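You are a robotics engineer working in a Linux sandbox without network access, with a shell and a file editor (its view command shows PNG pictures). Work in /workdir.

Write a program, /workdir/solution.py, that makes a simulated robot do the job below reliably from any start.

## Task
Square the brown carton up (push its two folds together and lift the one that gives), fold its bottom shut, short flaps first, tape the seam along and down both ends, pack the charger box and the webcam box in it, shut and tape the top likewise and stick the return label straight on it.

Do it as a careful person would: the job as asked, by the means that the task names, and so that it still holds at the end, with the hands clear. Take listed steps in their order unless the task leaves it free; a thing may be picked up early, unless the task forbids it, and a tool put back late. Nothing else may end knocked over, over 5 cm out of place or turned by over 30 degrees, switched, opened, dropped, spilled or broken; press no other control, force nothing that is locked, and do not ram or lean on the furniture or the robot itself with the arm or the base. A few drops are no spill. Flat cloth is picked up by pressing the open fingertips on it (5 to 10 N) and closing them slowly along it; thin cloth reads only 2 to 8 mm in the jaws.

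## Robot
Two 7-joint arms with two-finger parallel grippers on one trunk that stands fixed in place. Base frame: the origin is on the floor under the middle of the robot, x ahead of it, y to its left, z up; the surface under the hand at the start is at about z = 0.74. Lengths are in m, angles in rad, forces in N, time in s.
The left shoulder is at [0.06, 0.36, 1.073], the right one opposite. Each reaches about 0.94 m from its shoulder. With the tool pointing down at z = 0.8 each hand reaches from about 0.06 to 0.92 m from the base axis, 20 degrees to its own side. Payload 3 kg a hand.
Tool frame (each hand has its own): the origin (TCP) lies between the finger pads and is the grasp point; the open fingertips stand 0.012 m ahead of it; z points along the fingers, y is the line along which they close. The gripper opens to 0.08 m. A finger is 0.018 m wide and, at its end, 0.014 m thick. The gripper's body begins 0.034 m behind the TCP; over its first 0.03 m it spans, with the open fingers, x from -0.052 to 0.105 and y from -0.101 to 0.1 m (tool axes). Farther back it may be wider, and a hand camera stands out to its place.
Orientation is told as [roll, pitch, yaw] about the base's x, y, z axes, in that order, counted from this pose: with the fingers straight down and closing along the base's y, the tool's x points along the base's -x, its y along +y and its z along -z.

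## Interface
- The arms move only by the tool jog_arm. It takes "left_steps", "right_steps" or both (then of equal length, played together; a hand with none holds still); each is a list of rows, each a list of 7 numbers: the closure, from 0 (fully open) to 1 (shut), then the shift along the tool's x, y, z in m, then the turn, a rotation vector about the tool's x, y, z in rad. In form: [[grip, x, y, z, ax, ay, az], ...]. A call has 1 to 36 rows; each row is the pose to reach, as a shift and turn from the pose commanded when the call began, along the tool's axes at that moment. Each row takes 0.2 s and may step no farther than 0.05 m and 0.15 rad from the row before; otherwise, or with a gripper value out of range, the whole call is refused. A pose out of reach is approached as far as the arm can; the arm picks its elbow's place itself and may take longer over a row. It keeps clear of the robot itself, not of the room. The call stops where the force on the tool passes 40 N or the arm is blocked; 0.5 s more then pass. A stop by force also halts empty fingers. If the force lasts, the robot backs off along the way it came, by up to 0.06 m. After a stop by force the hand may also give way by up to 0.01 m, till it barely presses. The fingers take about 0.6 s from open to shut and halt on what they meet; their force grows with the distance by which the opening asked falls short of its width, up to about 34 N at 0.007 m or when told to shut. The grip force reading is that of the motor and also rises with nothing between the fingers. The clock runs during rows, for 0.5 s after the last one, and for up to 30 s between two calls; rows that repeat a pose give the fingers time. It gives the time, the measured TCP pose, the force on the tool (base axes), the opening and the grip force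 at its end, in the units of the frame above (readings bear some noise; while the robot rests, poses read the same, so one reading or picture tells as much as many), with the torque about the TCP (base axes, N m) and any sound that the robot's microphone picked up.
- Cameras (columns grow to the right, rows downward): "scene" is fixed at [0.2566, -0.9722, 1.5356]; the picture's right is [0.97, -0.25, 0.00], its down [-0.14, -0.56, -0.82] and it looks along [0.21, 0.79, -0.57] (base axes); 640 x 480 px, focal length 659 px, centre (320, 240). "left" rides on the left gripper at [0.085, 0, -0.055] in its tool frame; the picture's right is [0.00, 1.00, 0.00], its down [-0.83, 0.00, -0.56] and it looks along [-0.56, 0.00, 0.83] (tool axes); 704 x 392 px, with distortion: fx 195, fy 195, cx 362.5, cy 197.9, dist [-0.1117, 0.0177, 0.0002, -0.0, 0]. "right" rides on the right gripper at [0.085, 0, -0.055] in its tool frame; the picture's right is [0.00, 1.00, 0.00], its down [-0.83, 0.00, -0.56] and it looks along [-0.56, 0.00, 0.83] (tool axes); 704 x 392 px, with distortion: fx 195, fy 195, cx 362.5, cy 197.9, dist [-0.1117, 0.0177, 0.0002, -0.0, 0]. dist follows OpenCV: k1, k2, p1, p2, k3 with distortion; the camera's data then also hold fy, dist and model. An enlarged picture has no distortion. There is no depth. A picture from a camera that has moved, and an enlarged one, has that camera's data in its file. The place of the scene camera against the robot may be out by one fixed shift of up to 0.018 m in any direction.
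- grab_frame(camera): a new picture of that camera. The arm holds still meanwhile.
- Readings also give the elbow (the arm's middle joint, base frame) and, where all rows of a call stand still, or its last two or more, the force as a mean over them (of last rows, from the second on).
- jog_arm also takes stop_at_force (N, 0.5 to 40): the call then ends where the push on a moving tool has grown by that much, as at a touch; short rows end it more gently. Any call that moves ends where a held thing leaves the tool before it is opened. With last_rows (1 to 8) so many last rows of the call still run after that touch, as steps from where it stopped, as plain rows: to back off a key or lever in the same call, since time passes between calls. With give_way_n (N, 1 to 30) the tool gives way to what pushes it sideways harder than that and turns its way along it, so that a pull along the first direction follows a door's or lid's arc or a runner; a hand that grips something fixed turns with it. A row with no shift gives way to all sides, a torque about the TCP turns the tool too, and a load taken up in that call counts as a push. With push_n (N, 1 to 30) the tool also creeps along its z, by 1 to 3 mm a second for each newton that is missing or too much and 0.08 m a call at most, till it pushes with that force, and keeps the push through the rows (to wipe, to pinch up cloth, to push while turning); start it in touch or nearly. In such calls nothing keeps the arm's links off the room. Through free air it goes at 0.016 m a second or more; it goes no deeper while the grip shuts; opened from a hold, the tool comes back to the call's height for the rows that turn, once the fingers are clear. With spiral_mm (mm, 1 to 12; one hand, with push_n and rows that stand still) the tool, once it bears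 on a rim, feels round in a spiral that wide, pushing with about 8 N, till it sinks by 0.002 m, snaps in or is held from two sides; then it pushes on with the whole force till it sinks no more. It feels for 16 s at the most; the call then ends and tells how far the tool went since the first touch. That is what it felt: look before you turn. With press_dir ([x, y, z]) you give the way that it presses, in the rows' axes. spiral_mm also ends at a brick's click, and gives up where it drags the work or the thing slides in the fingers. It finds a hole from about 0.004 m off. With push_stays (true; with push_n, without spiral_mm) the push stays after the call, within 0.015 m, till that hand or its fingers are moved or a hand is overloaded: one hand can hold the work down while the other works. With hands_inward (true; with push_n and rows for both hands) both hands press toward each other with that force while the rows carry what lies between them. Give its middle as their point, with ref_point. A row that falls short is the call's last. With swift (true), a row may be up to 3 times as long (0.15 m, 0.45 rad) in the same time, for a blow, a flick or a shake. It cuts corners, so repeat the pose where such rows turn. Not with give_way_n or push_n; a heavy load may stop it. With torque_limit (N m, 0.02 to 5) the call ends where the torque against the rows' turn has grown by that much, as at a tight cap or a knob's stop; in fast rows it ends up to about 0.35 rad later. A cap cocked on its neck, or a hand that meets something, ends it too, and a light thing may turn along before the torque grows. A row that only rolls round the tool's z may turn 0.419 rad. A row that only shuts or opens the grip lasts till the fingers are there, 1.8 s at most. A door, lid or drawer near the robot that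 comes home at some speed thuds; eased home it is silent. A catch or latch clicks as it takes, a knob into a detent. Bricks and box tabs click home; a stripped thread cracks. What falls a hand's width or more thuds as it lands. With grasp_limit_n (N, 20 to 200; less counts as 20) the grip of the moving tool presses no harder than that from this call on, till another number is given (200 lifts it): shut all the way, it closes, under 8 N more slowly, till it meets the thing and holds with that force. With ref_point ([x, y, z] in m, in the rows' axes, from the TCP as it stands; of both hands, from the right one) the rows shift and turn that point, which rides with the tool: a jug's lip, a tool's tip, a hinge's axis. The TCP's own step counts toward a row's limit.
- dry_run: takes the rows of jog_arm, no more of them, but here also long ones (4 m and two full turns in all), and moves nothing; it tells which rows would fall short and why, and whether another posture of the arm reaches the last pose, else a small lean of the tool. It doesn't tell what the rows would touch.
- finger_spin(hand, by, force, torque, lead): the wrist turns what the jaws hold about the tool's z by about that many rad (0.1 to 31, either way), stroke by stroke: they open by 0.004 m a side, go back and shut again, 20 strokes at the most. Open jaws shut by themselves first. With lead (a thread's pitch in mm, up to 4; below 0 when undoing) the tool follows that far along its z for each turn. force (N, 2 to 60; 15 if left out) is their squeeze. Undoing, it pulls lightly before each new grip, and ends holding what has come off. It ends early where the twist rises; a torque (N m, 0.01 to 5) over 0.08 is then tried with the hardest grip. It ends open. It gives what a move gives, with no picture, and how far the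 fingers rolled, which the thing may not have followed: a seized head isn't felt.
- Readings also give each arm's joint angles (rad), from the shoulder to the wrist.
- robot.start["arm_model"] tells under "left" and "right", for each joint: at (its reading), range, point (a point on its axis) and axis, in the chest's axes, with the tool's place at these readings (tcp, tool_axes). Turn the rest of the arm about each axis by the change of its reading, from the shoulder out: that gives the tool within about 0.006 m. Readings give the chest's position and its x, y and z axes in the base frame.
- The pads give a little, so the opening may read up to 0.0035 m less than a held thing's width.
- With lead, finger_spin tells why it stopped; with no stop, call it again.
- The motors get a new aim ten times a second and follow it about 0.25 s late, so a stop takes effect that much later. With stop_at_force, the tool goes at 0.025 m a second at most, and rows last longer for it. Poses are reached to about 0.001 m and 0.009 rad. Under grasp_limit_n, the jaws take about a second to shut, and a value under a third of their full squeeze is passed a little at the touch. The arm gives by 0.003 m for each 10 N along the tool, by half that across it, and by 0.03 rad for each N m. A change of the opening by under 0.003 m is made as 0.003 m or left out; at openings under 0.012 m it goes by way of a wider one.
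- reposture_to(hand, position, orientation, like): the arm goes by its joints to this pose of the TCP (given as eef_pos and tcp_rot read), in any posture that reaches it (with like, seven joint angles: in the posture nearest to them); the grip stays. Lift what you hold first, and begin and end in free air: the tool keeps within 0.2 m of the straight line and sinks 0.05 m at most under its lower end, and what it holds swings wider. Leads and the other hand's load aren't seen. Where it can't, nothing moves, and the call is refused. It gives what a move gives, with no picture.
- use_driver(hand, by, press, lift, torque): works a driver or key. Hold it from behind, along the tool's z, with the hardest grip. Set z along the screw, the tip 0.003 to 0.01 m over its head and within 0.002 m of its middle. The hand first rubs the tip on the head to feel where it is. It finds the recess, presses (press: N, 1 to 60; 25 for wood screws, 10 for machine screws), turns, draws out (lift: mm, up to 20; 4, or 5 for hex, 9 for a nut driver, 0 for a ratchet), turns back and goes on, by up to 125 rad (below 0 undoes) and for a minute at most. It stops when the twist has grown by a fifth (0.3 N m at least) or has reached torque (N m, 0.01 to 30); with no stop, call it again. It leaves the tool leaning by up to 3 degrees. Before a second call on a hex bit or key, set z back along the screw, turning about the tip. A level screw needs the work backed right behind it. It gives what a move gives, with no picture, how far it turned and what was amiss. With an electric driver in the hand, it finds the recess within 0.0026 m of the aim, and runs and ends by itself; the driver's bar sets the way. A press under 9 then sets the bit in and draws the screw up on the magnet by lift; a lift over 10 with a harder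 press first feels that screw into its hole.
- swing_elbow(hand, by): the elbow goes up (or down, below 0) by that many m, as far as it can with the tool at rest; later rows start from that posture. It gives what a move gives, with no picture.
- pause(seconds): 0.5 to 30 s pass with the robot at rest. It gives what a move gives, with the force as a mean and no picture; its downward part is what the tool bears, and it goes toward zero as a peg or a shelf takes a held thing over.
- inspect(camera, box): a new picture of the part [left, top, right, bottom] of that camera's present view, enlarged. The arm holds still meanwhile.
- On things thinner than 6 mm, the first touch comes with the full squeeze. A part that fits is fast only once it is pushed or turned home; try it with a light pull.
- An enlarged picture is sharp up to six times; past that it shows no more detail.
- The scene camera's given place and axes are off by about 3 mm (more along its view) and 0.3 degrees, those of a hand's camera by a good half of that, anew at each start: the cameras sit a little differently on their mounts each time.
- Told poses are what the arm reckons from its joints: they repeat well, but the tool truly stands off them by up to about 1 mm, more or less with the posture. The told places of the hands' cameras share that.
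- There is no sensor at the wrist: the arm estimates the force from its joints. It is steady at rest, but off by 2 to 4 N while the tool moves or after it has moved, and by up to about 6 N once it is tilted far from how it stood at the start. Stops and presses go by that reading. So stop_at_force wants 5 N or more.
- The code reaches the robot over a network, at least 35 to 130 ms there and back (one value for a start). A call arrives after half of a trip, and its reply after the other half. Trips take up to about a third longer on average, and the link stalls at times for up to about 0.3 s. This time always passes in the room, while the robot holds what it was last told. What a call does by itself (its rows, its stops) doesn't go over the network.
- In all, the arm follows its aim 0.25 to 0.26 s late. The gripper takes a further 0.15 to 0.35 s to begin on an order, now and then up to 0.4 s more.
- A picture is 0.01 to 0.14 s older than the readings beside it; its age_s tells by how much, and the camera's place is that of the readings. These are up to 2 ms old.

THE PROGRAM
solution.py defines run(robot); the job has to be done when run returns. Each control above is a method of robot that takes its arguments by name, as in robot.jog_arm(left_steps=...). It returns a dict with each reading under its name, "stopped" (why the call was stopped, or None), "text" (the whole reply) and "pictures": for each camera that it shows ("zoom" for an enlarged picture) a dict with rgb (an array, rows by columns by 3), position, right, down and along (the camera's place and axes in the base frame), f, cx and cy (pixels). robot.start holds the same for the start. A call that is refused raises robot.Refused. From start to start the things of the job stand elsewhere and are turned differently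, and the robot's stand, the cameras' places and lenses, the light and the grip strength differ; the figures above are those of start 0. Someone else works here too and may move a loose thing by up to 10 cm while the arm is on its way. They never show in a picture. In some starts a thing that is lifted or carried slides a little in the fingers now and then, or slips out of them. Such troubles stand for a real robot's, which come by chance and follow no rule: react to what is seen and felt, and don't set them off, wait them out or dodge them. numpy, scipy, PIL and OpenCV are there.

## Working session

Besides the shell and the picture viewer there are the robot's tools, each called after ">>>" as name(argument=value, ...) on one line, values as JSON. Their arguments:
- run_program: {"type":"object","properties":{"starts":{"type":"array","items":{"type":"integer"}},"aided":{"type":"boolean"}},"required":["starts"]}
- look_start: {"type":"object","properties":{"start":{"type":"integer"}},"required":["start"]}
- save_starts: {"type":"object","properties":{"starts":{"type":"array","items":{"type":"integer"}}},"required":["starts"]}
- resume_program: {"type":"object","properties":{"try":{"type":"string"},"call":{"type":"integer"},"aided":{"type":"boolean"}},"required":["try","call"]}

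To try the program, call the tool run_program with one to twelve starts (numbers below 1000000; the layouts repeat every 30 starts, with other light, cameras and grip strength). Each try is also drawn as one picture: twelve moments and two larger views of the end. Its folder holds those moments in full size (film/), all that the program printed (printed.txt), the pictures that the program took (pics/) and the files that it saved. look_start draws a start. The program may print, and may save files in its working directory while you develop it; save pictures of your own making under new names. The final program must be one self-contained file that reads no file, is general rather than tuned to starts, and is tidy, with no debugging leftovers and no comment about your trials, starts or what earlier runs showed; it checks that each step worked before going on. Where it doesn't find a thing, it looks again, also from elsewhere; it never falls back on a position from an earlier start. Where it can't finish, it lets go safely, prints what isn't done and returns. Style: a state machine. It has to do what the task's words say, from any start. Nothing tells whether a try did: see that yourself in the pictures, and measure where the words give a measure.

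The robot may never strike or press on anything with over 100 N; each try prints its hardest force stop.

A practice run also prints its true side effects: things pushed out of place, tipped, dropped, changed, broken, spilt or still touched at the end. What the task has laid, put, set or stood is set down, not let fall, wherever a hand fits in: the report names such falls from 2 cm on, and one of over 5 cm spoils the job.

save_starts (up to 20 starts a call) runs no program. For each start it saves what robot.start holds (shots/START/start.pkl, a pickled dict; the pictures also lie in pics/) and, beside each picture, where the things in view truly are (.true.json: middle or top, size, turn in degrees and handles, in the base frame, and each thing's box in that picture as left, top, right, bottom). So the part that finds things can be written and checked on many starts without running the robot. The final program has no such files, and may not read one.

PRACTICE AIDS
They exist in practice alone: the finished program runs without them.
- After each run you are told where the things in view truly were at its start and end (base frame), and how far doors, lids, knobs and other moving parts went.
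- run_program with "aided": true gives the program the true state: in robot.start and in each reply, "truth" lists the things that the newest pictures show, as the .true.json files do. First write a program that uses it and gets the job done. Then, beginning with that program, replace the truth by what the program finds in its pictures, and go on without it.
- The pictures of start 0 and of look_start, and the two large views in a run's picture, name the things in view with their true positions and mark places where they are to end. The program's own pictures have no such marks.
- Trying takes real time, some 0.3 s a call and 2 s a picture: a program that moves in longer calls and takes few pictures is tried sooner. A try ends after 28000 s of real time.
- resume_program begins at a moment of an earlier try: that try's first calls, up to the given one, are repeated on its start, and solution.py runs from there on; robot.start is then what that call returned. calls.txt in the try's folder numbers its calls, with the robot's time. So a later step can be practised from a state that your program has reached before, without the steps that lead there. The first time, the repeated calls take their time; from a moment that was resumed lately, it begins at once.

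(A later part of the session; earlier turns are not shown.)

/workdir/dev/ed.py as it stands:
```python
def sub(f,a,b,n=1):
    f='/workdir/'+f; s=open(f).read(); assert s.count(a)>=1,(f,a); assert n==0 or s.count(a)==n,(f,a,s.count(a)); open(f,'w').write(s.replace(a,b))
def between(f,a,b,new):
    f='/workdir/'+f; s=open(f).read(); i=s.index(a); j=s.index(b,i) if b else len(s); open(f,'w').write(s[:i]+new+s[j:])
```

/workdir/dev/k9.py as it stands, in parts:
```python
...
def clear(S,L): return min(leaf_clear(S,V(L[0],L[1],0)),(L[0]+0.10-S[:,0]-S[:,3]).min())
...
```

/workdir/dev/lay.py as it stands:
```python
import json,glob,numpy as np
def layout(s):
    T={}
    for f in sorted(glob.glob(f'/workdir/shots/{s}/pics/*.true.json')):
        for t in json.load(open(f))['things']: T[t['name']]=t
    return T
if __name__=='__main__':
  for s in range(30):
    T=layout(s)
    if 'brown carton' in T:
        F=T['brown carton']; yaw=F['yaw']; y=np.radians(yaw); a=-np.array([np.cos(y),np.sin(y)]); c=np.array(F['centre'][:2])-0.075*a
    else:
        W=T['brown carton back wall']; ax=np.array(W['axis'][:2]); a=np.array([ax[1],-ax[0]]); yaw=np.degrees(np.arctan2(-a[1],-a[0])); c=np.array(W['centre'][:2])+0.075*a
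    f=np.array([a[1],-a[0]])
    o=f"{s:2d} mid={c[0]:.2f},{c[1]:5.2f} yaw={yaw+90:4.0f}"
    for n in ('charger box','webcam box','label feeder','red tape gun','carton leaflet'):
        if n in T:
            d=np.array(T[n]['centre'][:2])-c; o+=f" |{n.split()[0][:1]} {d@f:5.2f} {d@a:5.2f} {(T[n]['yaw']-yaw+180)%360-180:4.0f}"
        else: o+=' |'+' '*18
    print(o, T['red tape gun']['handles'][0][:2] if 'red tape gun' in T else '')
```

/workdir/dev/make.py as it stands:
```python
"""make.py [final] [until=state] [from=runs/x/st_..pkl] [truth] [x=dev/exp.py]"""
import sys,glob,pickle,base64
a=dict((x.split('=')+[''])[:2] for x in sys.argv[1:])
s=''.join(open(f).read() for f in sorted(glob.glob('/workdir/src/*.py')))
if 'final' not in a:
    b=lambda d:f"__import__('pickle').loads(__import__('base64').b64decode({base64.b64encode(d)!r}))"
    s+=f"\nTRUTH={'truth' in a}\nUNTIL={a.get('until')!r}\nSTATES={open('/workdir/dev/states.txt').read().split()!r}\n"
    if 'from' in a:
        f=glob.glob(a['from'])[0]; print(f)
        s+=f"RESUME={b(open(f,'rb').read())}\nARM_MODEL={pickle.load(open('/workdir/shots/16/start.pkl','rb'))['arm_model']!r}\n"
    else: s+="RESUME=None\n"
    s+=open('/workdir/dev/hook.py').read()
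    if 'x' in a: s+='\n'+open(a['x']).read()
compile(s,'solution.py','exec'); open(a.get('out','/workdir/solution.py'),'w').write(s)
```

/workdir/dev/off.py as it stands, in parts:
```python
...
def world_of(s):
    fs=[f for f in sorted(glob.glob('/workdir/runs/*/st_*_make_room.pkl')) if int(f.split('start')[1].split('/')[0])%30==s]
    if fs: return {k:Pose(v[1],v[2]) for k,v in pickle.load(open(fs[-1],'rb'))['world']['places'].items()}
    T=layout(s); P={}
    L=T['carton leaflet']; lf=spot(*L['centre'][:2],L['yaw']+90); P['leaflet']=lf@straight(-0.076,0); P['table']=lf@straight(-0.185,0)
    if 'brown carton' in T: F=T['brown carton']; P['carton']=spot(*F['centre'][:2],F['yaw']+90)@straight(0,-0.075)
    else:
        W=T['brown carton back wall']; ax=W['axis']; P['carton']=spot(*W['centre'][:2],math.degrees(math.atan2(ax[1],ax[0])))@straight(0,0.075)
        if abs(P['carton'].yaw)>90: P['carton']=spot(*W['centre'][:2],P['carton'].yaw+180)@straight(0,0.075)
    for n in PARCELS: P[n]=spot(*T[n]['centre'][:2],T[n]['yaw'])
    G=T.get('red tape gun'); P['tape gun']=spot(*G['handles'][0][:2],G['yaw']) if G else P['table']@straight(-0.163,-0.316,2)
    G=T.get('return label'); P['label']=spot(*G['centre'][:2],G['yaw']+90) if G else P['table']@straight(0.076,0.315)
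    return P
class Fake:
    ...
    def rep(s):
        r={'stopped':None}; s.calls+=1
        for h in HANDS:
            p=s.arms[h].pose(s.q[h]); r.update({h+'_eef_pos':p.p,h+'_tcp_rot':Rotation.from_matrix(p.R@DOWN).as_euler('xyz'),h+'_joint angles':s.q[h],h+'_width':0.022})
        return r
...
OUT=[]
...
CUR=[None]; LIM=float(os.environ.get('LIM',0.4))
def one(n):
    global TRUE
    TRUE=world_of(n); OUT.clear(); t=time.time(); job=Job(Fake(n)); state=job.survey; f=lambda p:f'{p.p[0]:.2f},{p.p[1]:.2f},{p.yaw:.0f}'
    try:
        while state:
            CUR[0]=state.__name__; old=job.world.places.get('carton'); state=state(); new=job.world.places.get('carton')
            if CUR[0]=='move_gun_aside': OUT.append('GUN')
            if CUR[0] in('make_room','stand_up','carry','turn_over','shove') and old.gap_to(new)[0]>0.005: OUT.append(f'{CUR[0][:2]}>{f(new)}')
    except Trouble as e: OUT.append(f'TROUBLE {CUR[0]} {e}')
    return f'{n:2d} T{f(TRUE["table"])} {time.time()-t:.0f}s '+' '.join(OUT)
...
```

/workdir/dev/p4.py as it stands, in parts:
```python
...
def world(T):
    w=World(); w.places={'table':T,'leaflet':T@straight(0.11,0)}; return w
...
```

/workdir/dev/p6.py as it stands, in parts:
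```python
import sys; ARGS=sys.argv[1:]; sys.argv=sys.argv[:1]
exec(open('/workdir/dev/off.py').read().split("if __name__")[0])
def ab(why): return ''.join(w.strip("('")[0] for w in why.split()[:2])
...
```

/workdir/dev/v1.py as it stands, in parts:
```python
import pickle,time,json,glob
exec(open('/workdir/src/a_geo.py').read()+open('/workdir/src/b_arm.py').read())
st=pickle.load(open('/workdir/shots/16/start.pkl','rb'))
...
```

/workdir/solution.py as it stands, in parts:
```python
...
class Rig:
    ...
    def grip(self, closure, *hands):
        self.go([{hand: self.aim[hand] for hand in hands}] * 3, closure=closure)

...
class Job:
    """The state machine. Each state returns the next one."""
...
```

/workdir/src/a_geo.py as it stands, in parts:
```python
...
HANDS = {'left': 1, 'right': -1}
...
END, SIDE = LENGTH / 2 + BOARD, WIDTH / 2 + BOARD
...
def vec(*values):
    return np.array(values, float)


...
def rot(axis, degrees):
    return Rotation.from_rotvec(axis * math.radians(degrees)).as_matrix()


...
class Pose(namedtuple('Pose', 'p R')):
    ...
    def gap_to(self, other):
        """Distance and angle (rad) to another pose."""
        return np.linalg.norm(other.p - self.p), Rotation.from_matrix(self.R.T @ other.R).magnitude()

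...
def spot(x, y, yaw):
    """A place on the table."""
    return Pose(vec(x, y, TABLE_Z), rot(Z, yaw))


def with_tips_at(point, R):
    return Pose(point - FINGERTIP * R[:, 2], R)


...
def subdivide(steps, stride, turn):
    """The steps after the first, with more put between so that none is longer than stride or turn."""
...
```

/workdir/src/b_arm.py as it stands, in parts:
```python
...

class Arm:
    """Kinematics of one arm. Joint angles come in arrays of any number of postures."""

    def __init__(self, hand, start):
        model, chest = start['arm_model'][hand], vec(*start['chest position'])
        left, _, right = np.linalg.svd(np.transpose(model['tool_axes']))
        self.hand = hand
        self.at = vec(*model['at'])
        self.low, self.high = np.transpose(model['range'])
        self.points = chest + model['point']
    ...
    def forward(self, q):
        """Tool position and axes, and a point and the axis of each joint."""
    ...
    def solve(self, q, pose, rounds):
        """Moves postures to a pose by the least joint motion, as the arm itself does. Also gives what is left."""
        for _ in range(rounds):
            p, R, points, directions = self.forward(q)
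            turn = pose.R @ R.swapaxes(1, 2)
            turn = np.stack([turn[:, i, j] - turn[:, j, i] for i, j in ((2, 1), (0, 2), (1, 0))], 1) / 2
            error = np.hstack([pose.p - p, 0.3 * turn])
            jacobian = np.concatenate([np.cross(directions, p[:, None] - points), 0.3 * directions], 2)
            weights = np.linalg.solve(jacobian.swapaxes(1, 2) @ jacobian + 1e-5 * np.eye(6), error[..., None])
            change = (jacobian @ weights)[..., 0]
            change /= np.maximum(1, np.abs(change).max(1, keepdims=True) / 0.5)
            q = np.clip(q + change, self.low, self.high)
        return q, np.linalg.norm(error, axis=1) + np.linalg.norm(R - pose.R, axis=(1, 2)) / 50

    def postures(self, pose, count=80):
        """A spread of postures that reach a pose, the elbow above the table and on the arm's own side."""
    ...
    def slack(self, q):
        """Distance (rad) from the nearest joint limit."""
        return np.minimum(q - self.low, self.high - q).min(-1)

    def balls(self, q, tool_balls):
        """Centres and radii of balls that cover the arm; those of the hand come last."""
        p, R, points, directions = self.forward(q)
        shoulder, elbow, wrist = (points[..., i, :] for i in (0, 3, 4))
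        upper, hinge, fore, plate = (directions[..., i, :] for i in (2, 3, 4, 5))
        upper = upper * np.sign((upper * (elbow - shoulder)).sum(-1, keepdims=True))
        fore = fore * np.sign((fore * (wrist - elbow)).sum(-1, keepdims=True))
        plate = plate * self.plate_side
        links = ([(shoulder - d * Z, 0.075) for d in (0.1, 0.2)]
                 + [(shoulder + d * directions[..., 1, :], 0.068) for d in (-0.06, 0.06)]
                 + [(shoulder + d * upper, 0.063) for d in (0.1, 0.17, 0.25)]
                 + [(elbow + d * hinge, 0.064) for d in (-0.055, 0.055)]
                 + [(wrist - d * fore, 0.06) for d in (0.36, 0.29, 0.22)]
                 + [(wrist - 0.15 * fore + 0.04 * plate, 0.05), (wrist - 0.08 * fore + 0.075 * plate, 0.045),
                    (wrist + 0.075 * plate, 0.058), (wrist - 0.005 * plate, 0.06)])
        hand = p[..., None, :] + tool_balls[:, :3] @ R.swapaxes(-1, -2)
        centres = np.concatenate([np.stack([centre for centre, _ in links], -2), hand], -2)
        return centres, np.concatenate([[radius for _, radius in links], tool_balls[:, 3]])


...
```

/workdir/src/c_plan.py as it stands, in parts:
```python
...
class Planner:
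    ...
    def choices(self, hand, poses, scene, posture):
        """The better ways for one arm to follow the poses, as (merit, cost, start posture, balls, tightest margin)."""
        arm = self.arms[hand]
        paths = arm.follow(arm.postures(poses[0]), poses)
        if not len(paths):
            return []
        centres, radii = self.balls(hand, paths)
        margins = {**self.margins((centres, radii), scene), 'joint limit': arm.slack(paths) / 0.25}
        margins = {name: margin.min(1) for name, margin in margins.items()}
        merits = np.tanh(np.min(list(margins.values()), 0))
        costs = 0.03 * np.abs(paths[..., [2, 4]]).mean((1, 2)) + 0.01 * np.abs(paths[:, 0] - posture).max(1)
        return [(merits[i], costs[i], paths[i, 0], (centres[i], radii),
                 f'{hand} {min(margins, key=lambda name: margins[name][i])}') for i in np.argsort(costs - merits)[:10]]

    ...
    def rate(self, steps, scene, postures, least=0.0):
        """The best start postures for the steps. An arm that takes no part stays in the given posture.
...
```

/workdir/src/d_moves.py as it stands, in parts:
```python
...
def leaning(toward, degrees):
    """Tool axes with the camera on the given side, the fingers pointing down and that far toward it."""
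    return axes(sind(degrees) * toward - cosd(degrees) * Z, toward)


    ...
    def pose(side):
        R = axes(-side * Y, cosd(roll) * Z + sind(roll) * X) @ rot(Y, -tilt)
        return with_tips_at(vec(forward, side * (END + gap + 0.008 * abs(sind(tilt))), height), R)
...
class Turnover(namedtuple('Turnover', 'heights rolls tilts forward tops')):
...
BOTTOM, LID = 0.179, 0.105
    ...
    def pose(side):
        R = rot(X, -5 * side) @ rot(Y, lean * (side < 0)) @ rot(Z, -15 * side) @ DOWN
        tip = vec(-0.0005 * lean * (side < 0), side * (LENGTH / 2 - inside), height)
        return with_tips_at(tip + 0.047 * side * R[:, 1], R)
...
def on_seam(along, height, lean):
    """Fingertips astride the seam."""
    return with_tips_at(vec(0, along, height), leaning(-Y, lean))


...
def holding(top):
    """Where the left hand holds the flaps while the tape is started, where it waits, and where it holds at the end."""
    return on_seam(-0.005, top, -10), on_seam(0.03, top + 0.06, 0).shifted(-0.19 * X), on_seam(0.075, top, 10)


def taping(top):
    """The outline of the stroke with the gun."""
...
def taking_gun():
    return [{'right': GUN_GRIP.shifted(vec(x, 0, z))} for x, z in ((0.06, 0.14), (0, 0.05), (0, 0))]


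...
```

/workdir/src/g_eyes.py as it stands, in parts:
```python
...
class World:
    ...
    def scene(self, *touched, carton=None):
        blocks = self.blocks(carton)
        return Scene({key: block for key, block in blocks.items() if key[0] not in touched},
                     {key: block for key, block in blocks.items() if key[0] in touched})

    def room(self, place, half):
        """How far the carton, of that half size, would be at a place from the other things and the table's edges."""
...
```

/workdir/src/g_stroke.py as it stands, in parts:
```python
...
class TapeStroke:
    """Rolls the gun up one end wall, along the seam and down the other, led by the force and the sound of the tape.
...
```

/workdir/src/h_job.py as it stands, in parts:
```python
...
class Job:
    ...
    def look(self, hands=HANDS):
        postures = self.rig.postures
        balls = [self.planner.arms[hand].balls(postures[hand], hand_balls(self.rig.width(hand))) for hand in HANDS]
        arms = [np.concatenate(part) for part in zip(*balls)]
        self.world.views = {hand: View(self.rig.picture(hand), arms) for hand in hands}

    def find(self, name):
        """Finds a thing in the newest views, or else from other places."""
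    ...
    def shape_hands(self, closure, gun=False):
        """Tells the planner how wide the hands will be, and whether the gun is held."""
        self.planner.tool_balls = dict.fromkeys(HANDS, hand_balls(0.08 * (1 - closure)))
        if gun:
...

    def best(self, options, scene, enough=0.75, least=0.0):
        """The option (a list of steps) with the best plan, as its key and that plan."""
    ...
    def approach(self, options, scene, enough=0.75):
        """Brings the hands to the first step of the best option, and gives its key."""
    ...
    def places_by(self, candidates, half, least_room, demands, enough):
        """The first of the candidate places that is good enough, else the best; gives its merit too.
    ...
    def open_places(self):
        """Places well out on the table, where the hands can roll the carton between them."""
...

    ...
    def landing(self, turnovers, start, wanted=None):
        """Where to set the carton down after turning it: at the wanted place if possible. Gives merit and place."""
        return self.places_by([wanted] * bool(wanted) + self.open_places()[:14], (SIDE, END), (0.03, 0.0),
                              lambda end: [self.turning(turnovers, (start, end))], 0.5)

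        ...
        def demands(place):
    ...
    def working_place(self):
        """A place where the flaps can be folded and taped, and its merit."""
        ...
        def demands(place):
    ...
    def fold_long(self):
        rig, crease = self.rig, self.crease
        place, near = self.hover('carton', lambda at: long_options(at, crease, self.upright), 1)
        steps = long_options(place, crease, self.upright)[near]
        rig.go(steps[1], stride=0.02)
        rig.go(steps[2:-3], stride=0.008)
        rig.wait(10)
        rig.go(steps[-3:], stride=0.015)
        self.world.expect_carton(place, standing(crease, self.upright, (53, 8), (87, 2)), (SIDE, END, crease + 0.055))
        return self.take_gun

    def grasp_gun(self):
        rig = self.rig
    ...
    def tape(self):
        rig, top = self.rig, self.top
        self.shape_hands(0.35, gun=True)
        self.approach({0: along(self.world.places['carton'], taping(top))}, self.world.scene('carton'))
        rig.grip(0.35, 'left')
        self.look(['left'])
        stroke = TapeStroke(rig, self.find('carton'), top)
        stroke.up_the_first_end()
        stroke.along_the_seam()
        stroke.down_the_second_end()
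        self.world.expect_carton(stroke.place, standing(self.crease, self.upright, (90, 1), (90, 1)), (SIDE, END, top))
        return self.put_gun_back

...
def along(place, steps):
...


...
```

```bash
cd /workdir; python - <<'E'
import sys; sys.path.insert(0,'dev')
from ed import *
sub('src/h_job.py',"self.places_by([wanted] * bool(wanted) + self.open_places()[:14], (SIDE, END), (0.03, 0.0),","self.places_by([wanted] * bool(wanted) + self.open_places()[:14] + [start], (SIDE, END), (0.01, -0.005),")
sub('dev/off.py',"    except Trouble as e: OUT.append(f'TROUBLE {CUR[0]} {e}')","    except Trouble as e: OUT.append(f'TROUBLE {CUR[0]} {e} '+str([(f.name,f.line or f.lineno) for f in __import__('traceback').extract_tb(e.__traceback__)[1:]])+str(job.rig.postures))")
E
OMP_NUM_THREADS=1 timeout 570 python dev/off.py 17 5 0 27 2>&1 | tail -20
```

```text
17 T0.53,-0.13,-1 16s GUN ma>0.39,-0.12,1 st>0.46,-0.13,-1 ca>0.37,-0.14,-17 TROUBLE take_gun a move was stopped: a hand fell short of its aim [('take_gun', 1524), ('go', 690)]{'left': array([-0.09, -0.65, -0.17,  2.42, -0.11,  1.37, -0.21]), 'right': array([-2.86,  0.28,  2.72,  2.96, -0.  ,  0.19, -0.41])}
 5 T0.52,-0.30,2 46s GUN ma>0.44,-0.23,15 ca>0.39,-0.25,-30 tu>0.37,-0.23,1 ca>0.36,-0.21,-14 take_label=0.15(left joint lim) stick_label=0.38(right joint li)
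 0 T0.62,-0.13,0 73s ma>0.53,-0.13,21 ca>0.47,-0.17,-40 turn_over=0.33(right joint li) tu>0.47,-0.17,0 ca>0.43,-0.21,-8 tape=0.38(other arm)
27 T0.58,-0.14,0 69s GUN ca>0.42,-0.18,-32 tu>0.51,-0.06,0 ca>0.39,-0.18,-8
```

```bash
cd /workdir; cat > tmp/t.py <<'E'
import sys; sys.argv=sys.argv[:1]
exec(open('/workdir/dev/off.py').read().split("if __name__")[0])
_j=Fake.jog_arm;_r=Fake.reposture_to
def j(s,**a):
    r=_j(s,**a)
    if CUR[0] in('take_gun','move_gun_aside'): print(CUR[0],'jog',s.q['right'],s.aim['right'].p)
    return r
def rp(s,**a):
    r=_r(s,**a)
    if CUR[0] in('take_gun','move_gun_aside'): print(CUR[0],'rep',s.q['right'])
    return r
Fake.jog_arm=j; Fake.reposture_to=rp
print(one(17)); a=Arm('right',Fake(17).start); print(a.low,a.high)
E
OMP_NUM_THREADS=1 python tmp/t.py
```

```text
move_gun_aside rep [-0.2  -0.65  0.11  2.34  0.07  1.44 -0.13]
move_gun_aside rep [-0.2  -0.65  0.11  2.34  0.07  1.44 -0.13]
move_gun_aside rep [-0.74 -0.63  0.7   2.58  0.67  1.03 -0.64]
move_gun_aside rep [-1.28 -0.6   1.3   2.81  1.28  0.61 -1.15]
move_gun_aside jog [-1.28 -0.6   1.3   2.81  1.28  0.61 -1.15] [ 0.44 -0.43  0.91]
move_gun_aside jog [-1.28 -0.6   1.3   2.81  1.28  0.61 -1.15] [ 0.44 -0.43  0.91]
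move_gun_aside jog [-1.73 -0.37  1.83  2.85  1.81  0.34 -1.68] [ 0.38 -0.43  0.82]
move_gun_aside jog [-1.93 -0.64  2.09  2.78  2.07  0.55 -1.81] [ 0.38 -0.43  0.77]
move_gun_aside jog [-1.93 -0.64  2.09  2.78  2.07  0.55 -1.81] [ 0.38 -0.43  0.77]
move_gun_aside jog [-2.02 -0.66  2.05  2.77  2.    0.6  -1.85] [ 0.38 -0.47  0.77]
move_gun_aside jog [-2.03 -0.68  2.06  2.77  2.02  0.61 -1.86] [ 0.38 -0.47  0.77]
move_gun_aside jog [-2.03 -0.68  2.06  2.77  2.02  0.61 -1.86] [ 0.38 -0.47  0.77]
move_gun_aside jog [-1.37 -0.52  1.27  2.79  1.22  0.57 -1.22] [ 0.44 -0.46  0.91]
take_gun rep [ 0.2   0.    0.1   2.06  0.28  1.53 -2.62]
take_gun rep [ 0.2   0.    0.1   2.06  0.28  1.53 -2.62]
take_gun rep [-0.2  -0.13  0.4   2.24  0.52  1.29 -2.27]
take_gun rep [-0.59 -0.27  0.69  2.42  0.76  1.06 -1.93]
take_gun rep [-0.99 -0.41  0.99  2.61  1.    0.82 -1.58]
take_gun rep [-1.38 -0.54  1.29  2.79  1.24  0.59 -1.23]
take_gun jog [-1.38 -0.54  1.29  2.79  1.24  0.59 -1.23] [ 0.44 -0.46  0.91]
take_gun jog [-1.38 -0.54  1.29  2.79  1.24  0.59 -1.23] [ 0.44 -0.46  0.91]
take_gun jog [-2.01 -0.26  1.96  2.82  1.75  0.26 -1.8 ] [ 0.38 -0.47  0.82]
take_gun jog [-2.15 -0.56  2.15  2.75  2.02  0.5  -1.94] [ 0.38 -0.47  0.77]
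take_gun jog [-2.15 -0.56  2.15  2.75  2.02  0.5  -1.94] [ 0.38 -0.47  0.77]
take_gun jog [-2.01 -0.26  1.96  2.82  1.75  0.26 -1.8 ] [ 0.38 -0.47  0.82]
take_gun jog [-2.86  0.28  2.72  2.96 -0.    0.19 -0.41] [ 0.44 -0.46  0.91]
17 T0.53,-0.13,-1 17s GUN ma>0.39,-0.12,1 st>0.46,-0.13,-1 ca>0.37,-0.14,-17 TROUBLE take_gun a move was stopped: a hand fell short of its aim [('take_gun', 1524), ('go', 690)]{'left': array([-0.09, -0.65, -0.17,  2.42, -0.11,  1.37, -0.21]), 'right': array([-2.86,  0.28,  2.72,  2.96, -0.  ,  0.19, -0.41])}
[-2.86 -1.73 -2.86  0.1  -2.86 -0.58 -3.65] [2.86 1.73 2.86 3.04 2.86 3.12 2.08]
```

```bash
cd /workdir; cat > tmp/t.py <<'E'
import sys; sys.argv=sys.argv[:1]
exec(open('/workdir/dev/off.py').read().split("if __name__")[0])
def sig(a,q):
    p,R,pts,d=a.forward(q[None]); J=np.concatenate([np.cross(d,p[:,None]-pts),0.3*d],2)[0]; return np.linalg.svd(J)[1][-1]
S={}
def j(s,**a):
    for h in HANDS:
        base=s.aim[h]
        for row in a.get(h+'_steps',[]):
            s.aim[h]=base@Pose(vec(*row[1:4]),Rotation.from_rotvec(row[4:]).as_matrix()); s.q[h]=s.arms[h].solve(s.q[h][None],s.aim[h],2)[0][0]
            k=(CUR[0],h[0]); S[k]=min(S.get(k,1),sig(s.arms[h],s.q[h]))
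    return s.rep()
Fake.jog_arm=j
for n in (17,16):
    S.clear(); print(one(n)[:150]); print(' '.join(f'{k[0]}.{k[1]}={v:.3f}' for k,v in S.items()))
E
OMP_NUM_THREADS=1 python tmp/t.py
```

```text
17 T0.53,-0.13,-1 18s GUN ma>0.39,-0.12,1 st>0.46,-0.13,-1 ca>0.37,-0.14,-17 TROUBLE take_gun a move was stopped: a hand fell short of its aim [('take
survey.l=0.146 survey.r=0.162 move_gun_aside.r=0.044 make_room.l=0.097 make_room.r=0.042 square.l=0.044 square.r=0.122 stand_up.l=0.129 stand_up.r=0.132 carry.l=0.143 carry.r=0.142 fold_short.l=0.110 fold_short.r=0.128 fold_long.l=0.087 fold_long.r=0.144 take_gun.r=0.015
16 T0.57,-0.13,-0 94s st>0.46,-0.13,-0 ca>0.44,-0.04,-40 tu>0.46,-0.13,-0 ca>0.42,-0.21,-16
survey.l=0.146 survey.r=0.162 square.l=0.043 square.r=0.067 stand_up.l=0.092 stand_up.r=0.122 carry.l=0.126 carry.r=0.131 fold_short.l=0.125 fold_short.r=0.144 fold_long.l=0.080 fold_long.r=0.130 take_gun.r=0.056 tape.l=0.108 tape.r=0.029 put_gun_back.r=0.021 turn_over.l=0.085 turn_over.r=0.042 spread.l=0.085 spread.r=0.100 pack.l=0.093 take_label.l=0.068 stick_label.l=0.119 stick_label.r=0.062
```

```bash
cd /workdir; python - <<'E'
import sys; sys.path.insert(0,'dev')
from ed import *
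sub('src/b_arm.py','''            p, R, points, directions = self.forward(q)
            turn = pose.R''','''            p, R, points, directions = self.forward(q)
            turn = pose.R''')
sub('src/b_arm.py','''            jacobian = np.concatenate([np.cross(directions, p[:, None] - points), 0.3 * directions], 2)
''','''            jacobian = twists(p, points, directions)
''')
sub('src/b_arm.py','''class Arm:
''','''def twists(tool, points, directions):
    """How each joint moves and turns the tool; a turn counts as the way that it makes at 0.3 m."""
    return np.concatenate([np.cross(directions, tool[..., None, :] - points), 0.3 * directions], -1)


class Arm:
''')
sub('src/b_arm.py','''    def balls(self, q, tool_balls):''','''    def agility(self, q):
        """How far a radian of joint motion takes the tool in the direction that is hardest for the arm."""
        p, _, points, directions = self.forward(q)
        jacobian = twists(p, points, directions)
        return np.sqrt(np.abs(np.linalg.eigvalsh(jacobian.swapaxes(-1, -2) @ jacobian)[..., 0]))

    def balls(self, q, tool_balls):''')
sub('src/c_plan.py',"""'joint limit': arm.slack(paths) / 0.25}""","""'joint limit': arm.slack(paths) / 0.25,
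                   'singularity': (arm.agility(paths) - 0.01) / 0.04}""")
sub('src/d_moves.py',"((0.06, 0.14), (0, 0.05), (0, 0))","((0.07, 0.14), (0.012, 0.05), (0, 0))")
E
cat > dev/p7.py <<'E'
import sys; ARGS=sys.argv[1:]; sys.argv=sys.argv[:1]
exec(open('/workdir/dev/off.py').read().split("if __name__")[0])
def ab(why): return ''.join(w.strip("('")[0] for w in why.split()[:2])
n=int(ARGS[0]); job=Job(Fake(n)); w=job.world; w.places=world_of(n); job.upright=len(ARGS)>1
def pb(c,half,lr,demands,enough):
    k=0
    for place in c:
        o,i=w.room(place,half)
        if o<lr[0] or i<lr[1]: continue
        s=f'{place.p[0]:.2f},{place.p[1]:.2f},{place.yaw:.0f} in{i*1000:.0f}'
        for d in demands(place):
            job.shape_hands(d.closure,d.gun); r=job.best(d.options,w.scene(*d.touched,carton=d.carton),0.6)[1]; s+=f' {r.merit:5.2f}{ab(r.why)}'
        print(s); k+=1
        if k>11: break
job.places_by=pb; job.working_place()
E
OMP_NUM_THREADS=1 python dev/p7.py 16
```

```text
0.40,-0.18,-16 in-5 -0.09oa  0.86rj  0.75rj  0.90lj  0.78rj
0.40,-0.18,-24 in-16  0.37oa  0.86rj  0.69rj  0.90oa  0.59rj
0.40,-0.14,-16 in-5 -0.22oa  0.86rj  0.78rj  0.90oa  0.75rj
0.40,-0.14,-24 in-16  0.29oa  0.86rj  0.65rj  0.89oa  0.50rj
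0.42,-0.18,-16 in13 -0.53oa  0.86rj  0.65rj  0.90ls  0.82rj
0.42,-0.14,-16 in13 -0.42oa  0.86rj  0.61rj  0.90ls  0.80rj
0.42,-0.18,-24 in2  0.09oa  0.86rj  0.75rj  0.90oa  0.68rj
0.42,-0.14,-24 in2  0.24oa  0.86rj  0.73rj  0.89oa  0.61rj
0.40,-0.18,-8 in8 -0.42oa  0.86rj  0.66rj  0.84oa  0.86rj
0.38,-0.18,-8 in-9 -0.11oa  0.86rj  0.77rj  0.82oa  0.84rj
0.40,-0.21,-16 in-5 -0.01oa  0.03rc  0.77rj  0.86oa  0.82rj
0.40,-0.14,-8 in8 -0.60oa  0.86rj  0.70rj  0.90oa  0.84rj
```

```bash
cd /workdir; grep -h 'place\[\|plan' runs/040_start16/log.txt runs/045_start16/log.txt runs/046_start16/log.txt | cut -c1-100 | sed 's/Turnover.*//' | head -30; cat > tmp/t.py <<'E'
import sys; sys.argv=sys.argv[:1]
exec(open('/workdir/dev/off.py').read().split("if __name__")[0])
job=Job(Fake(16)); w=job.world; w.places=world_of(16); PL=job.planner; job.shape_hands(0.35,True)
for top in (BOTTOM,LID):
 for place in (spot(0.40,-0.18,-16),spot(0.42,-0.18,-24),spot(0.45,-0.18,-16)):
    steps=along(place,taping(top)); sc=w.scene('carton','tape gun',carton=(place,(SIDE,END,top)))
    r=PL.rate(steps,sc,PL.parked,-1); print(top,place.p,round(place.yaw),f'{r.merit:.2f}',r.why,r.postures['right'],r.postures['left'])
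    q=dict(r.postures); o=''
    for a,b in zip(steps,steps[1:]):
        best=(9,)
        for st in subdivide([a,b],0.04,0.17):
            for h in HANDS: q[h]=PL.arms[h].solve(q[h][None],st[h],3)[0][0]
            (A,ra),(B,rb)=PL.balls('left',q['left']),PL.balls('right',q['right'])
            D=np.linalg.norm(A[:,None]-B,axis=2)-ra[:,None]-rb; i,j=np.unravel_index(D.argmin(),D.shape); best=min(best,(D.min(),i,j))
        o+=f' {best[0]*1000:.0f}({best[1]},{best[2]})'
    print(o)
E
OMP_NUM_THREADS=1 python tmp/t.py
```

```text
  plan lookout 0.98 right joint limit
  place[make_room] 0.41 (array([ 0.468, -0.135]), 0) 0.4s
  plan 0 0.41 right ('tape gun', 62)
  place[choose_work_place] 0.42 (array([ 0.441, -0.177]), -32) 9.0s
  place[landing] 0.64 (array([ 0.461, -0.132]), 0) 0.7s
  plan 
  plan 
  plan 0 0.81 right joint limit
  plan 15 0.74 right joint limit
  plan left 0.91 left ('carton', 0)
  plan 0 0.71 right own arm
  plan 0 0.46 right ('wall', 0)
  plan 0 0.72 right own arm
  place[choose_work_place] 0.48 (array([ 0.416, -0.176]), -8) 9.5s
  place[landing] 0.04 (array([ 0.421, -0.131]), 0) 5.8s
  plan 
  plan 
  plan 0 0.84 right joint limit
  plan 0 0.84 right joint limit
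  plan left 0.61 other arm
  plan (0, -1) 0.70 left ('carton', 0)
  plan (180, -1) 0.83 left ('carton', 0)
  plan 15 0.83 left ('carton', 0)
  plan left 0.77 left ('carton', 0)
    self.travel(plan.postures, options[key][0])
  plan 0 0.46 right ('wall', 0)
  plan 0 0.72 right own arm
  place[choose_work_place] 0.20 (array([ 0.416, -0.211]), -8) 10.4s
  place[landing] 0.09 (array([ 0.421, -0.131]), 0) 5.9s
  plan 
0.179 [ 0.4  -0.18  0.74] -16 -0.14 other arm [-0.25  0.75  1.09  1.29  0.56  2.05  1.4 ] [-0.33 -0.83  1.43  2.31  0.91  1.19  1.87]
 -4(34,11) -2(34,11) 5(34,11) 11(34,11) 25(34,11) 34(27,47) 53(17,46) 53(16,45) 39(28,44) 65(28,43) 80(28,44) 59(28,44) 81(28,44) 111(28,44)
0.179 [ 0.42 -0.18  0.74] -24 -0.00 other arm [-0.23  0.77  1.    1.21  0.61  2.02  1.43] [-0.36 -0.75  1.4   2.35  0.84  1.12  1.69]
 -0(34,11) 2(34,11) 10(34,11) 16(34,11) 31(34,11) 34(27,47) 53(17,46) 53(16,45) 39(28,44) 65(28,43) 80(28,44) 59(28,44) 81(28,44) 111(28,44)
0.179 [ 0.45 -0.18  0.74] -16 -0.99 other arm [-0.07  0.93  1.01  0.93  0.52  2.19  1.5 ] [-0.51 -0.9   1.47  2.24  0.96  1.24  1.76]
 -45(34,10) -38(34,10) -23(34,11) -18(34,11) -1(34,11) 31(34,11) 53(17,46) 53(16,45) 39(28,44) 65(28,43) 80(28,44) 59(28,44) 81(28,44) 111(28,44)
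0.105 [ 0.4  -0.18  0.74] -16 0.72 other arm [0.2  0.55 0.34 1.38 0.81 2.15 1.05] [-0.44 -1.08  1.58  2.33  1.2   1.23  1.73]
 36(34,8) 36(34,11) 36(34,11) 46(34,11) 32(26,42) 34(27,47) 53(17,46) 53(16,45) 39(28,44) 65(28,43) 80(28,44) 59(28,44) 81(28,44) 111(28,44)
0.105 [ 0.42 -0.18  0.74] -24 0.28 right ('leaflet', 0) [0.33 0.59 0.06 1.29 0.96 2.18 1.07] [-0.49 -0.91  1.6   2.37  1.09  1.1   1.56]
 24(34,8) 31(34,11) 31(34,11) 41(34,11) 32(26,42) 34(27,47) 53(17,46) 53(16,45) 39(28,44) 65(28,43) 80(28,44) 59(28,44) 81(28,44) 110(14,44)
0.105 [ 0.45 -0.18  0.74] -16 -0.06 right ('leaflet', 0) [0.07 0.79 0.59 1.08 0.68 2.18 1.21] [ 2.54  0.85 -1.47  2.28  1.03  1.06  1.74]
 2(34,11) -0(34,11) 2(34,11) 13(34,11) 31(34,11) 34(27,47) 53(17,46) 53(16,45) 39(28,44) 65(28,43) 80(28,44) 59(28,44) 81(28,44) 111(28,44)
```

```bash
cd /workdir; cat > tmp/t.py <<'E'
import sys; sys.argv=sys.argv[:1]
exec(open('/workdir/dev/off.py').read().split("if __name__")[0])
def ab(why): return ''.join(w.strip("('")[0] for w in why.split()[:2])
_h=holding
def one_(a):
  global holding
  al,lean,tilt=a; o=f'{a} '
  def hh(top):
    f,aside,l=_h(top); f=on_seam(al,top,lean); return with_tips_at(vec(0,al,top),rot(Y,-tilt)@f.R),aside,l
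  holding=hh
  for n,pls in ((16,((0.40,-0.18,-16),(0.42,-0.18,-24),(0.42,-0.18,-8))),(0,((0.46,-0.2,-16),(0.46,-0.2,-28))),(4,((0.37,-0.18,-16),(0.36,-0.22,-8)))):
    job=Job(Fake(n)); w=job.world; w.places=world_of(n); PL=job.planner; job.shape_hands(0.35,True); o+='|'
    for p in pls:
        place=spot(*p); r=PL.rate(along(place,taping(BOTTOM)),w.scene('carton','tape gun',carton=(place,(SIDE,END,BOTTOM))),PL.parked,-1); o+=f' {r.merit:5.2f}{ab(r.why)}'
  return o
from multiprocessing import Pool
with Pool(2) as p:
  for r in p.imap(one_,[(-0.005,-10,0),(-0.005,-30,0),(-0.005,-45,0),(-0.04,-10,0),(-0.04,-30,0),(-0.04,10,0),(-0.07,10,0),(-0.07,20,0),(-0.005,-10,6),(-0.005,-10,12),(-0.03,0,6),(-0.03,0,12)]): print(r)
E
OMP_NUM_THREADS=1 python tmp/t.py
```

```text
(-0.005, -10, 0) | -0.14oa -0.00oa -0.78oa| -1.02oa -0.59oa|  0.32oa  0.17oa
(-0.005, -30, 0) | -0.87oa -0.95oa -1.03oa| -1.07oa -1.03oa| -0.43oa -0.29oa
(-0.005, -45, 0) | -0.89oa -0.93oa -1.00lr| -1.00lr -1.07oa| -0.42oa -1.00lr
(-0.04, -10, 0) | -0.53oa -0.44oa -0.94oa| -1.04oa -0.89oa|  0.13oa -0.01oa
(-0.04, -30, 0) | -0.99oa -1.01oa -1.06oa| -1.00lr -1.08oa| -0.74oa -1.00lr
(-0.04, 10, 0) |  0.12oa  0.12oa -0.45oa| -0.74oa -0.38oa|  0.12oa  0.12oa
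(-0.07, 10, 0) |  0.06oa -0.03oa -0.76oa| -0.94oa -0.84oa|  0.46oa  0.26oa
(-0.07, 20, 0) | -0.34oa -0.34oa -0.34oa| -0.70oa -0.34oa| -0.34oa -0.34oa
(-0.005, -10, 6) |  0.25oa  0.31oa -0.63oa| -0.89oa -0.05oa|  0.56oa  0.18lj
(-0.005, -10, 12) |  0.11oa  0.25oa -0.69oa| -0.89oa -0.18oa|  0.51lj  0.20oa
(-0.03, 0, 6) |  0.55oa  0.59oa -0.28oa| -0.60oa -0.27oa|  0.66oa  0.15oa
(-0.03, 0, 12) |  0.56oa  0.66oa -0.23oa| -0.50oa  0.31oa|  0.59oa  0.14oa
```

```bash
cd /workdir; sed -i 's/^  for r in p.imap.*/  for r in p.imap(one_,[(-0.015,-5,0),(-0.02,0,0),(-0.03,0,0),(-0.03,5,0),(-0.02,0,3),(-0.03,0,3),(-0.03,5,3),(-0.025,3,4)]): print(r)/' tmp/t.py; OMP_NUM_THREADS=1 python tmp/t.py; sed -i 's/np.argsort(costs - merits)\[:10\]/np.argsort(costs - merits)[:20]/' src/c_plan.py;  OMP_NUM_THREADS=1 python tmp/t.py
```

```text
(-0.015, -5, 0) | -0.14oa  0.02oa -0.78oa| -0.98oa -0.63oa|  0.32oa  0.23oa
(-0.02, 0, 0) |  0.02oa  0.17oa -0.79oa| -0.94oa -0.54oa|  0.42oa  0.26oa
(-0.03, 0, 0) | -0.09oa  0.07oa -0.82oa| -0.97oa -0.69oa|  0.35oa  0.26oa
(-0.03, 5, 0) |  0.20oa  0.34oa -0.68oa| -0.86oa -0.48oa|  0.37oa  0.23oa
(-0.02, 0, 3) |  0.34oa  0.47oa -0.53oa| -0.74oa -0.35oa|  0.59oa  0.26oa
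(-0.03, 0, 3) |  0.27oa  0.40oa -0.60oa| -0.80oa -0.52oa|  0.59oa  0.25oa
(-0.03, 5, 3) |  0.47oa  0.52oa -0.38oa| -0.62oa -0.31oa|  0.55oa  0.26oa
(-0.025, 3, 4) |  0.51oa  0.55oa -0.31oa| -0.56oa -0.24oa|  0.55oa  0.26oa
(-0.015, -5, 0) | -0.14oa  0.02oa -0.78oa| -0.98oa -0.63oa|  0.32oa  0.23oa
(-0.02, 0, 0) |  0.02oa  0.17oa -0.79oa| -0.94oa -0.54oa|  0.42oa  0.26oa
(-0.03, 0, 0) | -0.09oa  0.07oa -0.82oa| -0.97oa -0.69oa|  0.35oa  0.26oa
(-0.03, 5, 0) |  0.20oa  0.34oa -0.68oa| -0.86oa -0.48oa|  0.37oa  0.23oa
(-0.02, 0, 3) |  0.34oa  0.47oa -0.53oa| -0.74oa -0.35oa|  0.59oa  0.26oa
(-0.03, 0, 3) |  0.27oa  0.40oa -0.60oa| -0.80oa -0.52oa|  0.59oa  0.25oa
(-0.03, 5, 3) |  0.47oa  0.52oa -0.38oa| -0.62oa -0.31oa|  0.55oa  0.26oa
(-0.025, 3, 4) |  0.51oa  0.55oa -0.31oa| -0.56oa -0.24oa|  0.55oa  0.26oa
```

```bash
cd /workdir; sed -i 's/np.argsort(costs - merits)\[:20\]/np.argsort(costs - merits)[:10]/' src/c_plan.py; python - <<'E'
import sys; sys.path.insert(0,'dev')
from ed import *
sub('src/d_moves.py','''    return on_seam(-0.005, top, -10), on_seam(0.03''','''    first = with_tips_at(vec(0, -0.022, top), rot(Y, -3) @ leaning(-Y, 3))
    return first, on_seam(0.03''')
sub('src/h_job.py','''(SIDE, END, crease + 0.055))
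        return self.take_gun''','''(SIDE, END, crease + 0.055))
        self.look()
        self.find('carton')
        return self.take_gun''')
sub('src/h_job.py','''        self.shape_hands(0.35, gun=True)
        self.approach({0: along(self.world.places['carton'], taping(top))}, self.world.scene('carton'))
        rig.grip(0.35, 'left')
        self.look(['left'])
        stroke = TapeStroke(rig, self.find('carton'), top)
''','''        place = self.world.places['carton']
        self.shape_hands(0.35, gun=True)
        self.approach({0: along(place, taping(top))}, self.world.scene('carton'))
        rig.grip(0.35, 'left')
        self.look(['left'])
        far, angle = self.find('carton').gap_to(place)
        if far > 0.012 or angle > 0.07:
            return self.tape
        stroke = TapeStroke(rig, place, top)
''')
E
python dev/make.py truth
```

```text
(no output)
```

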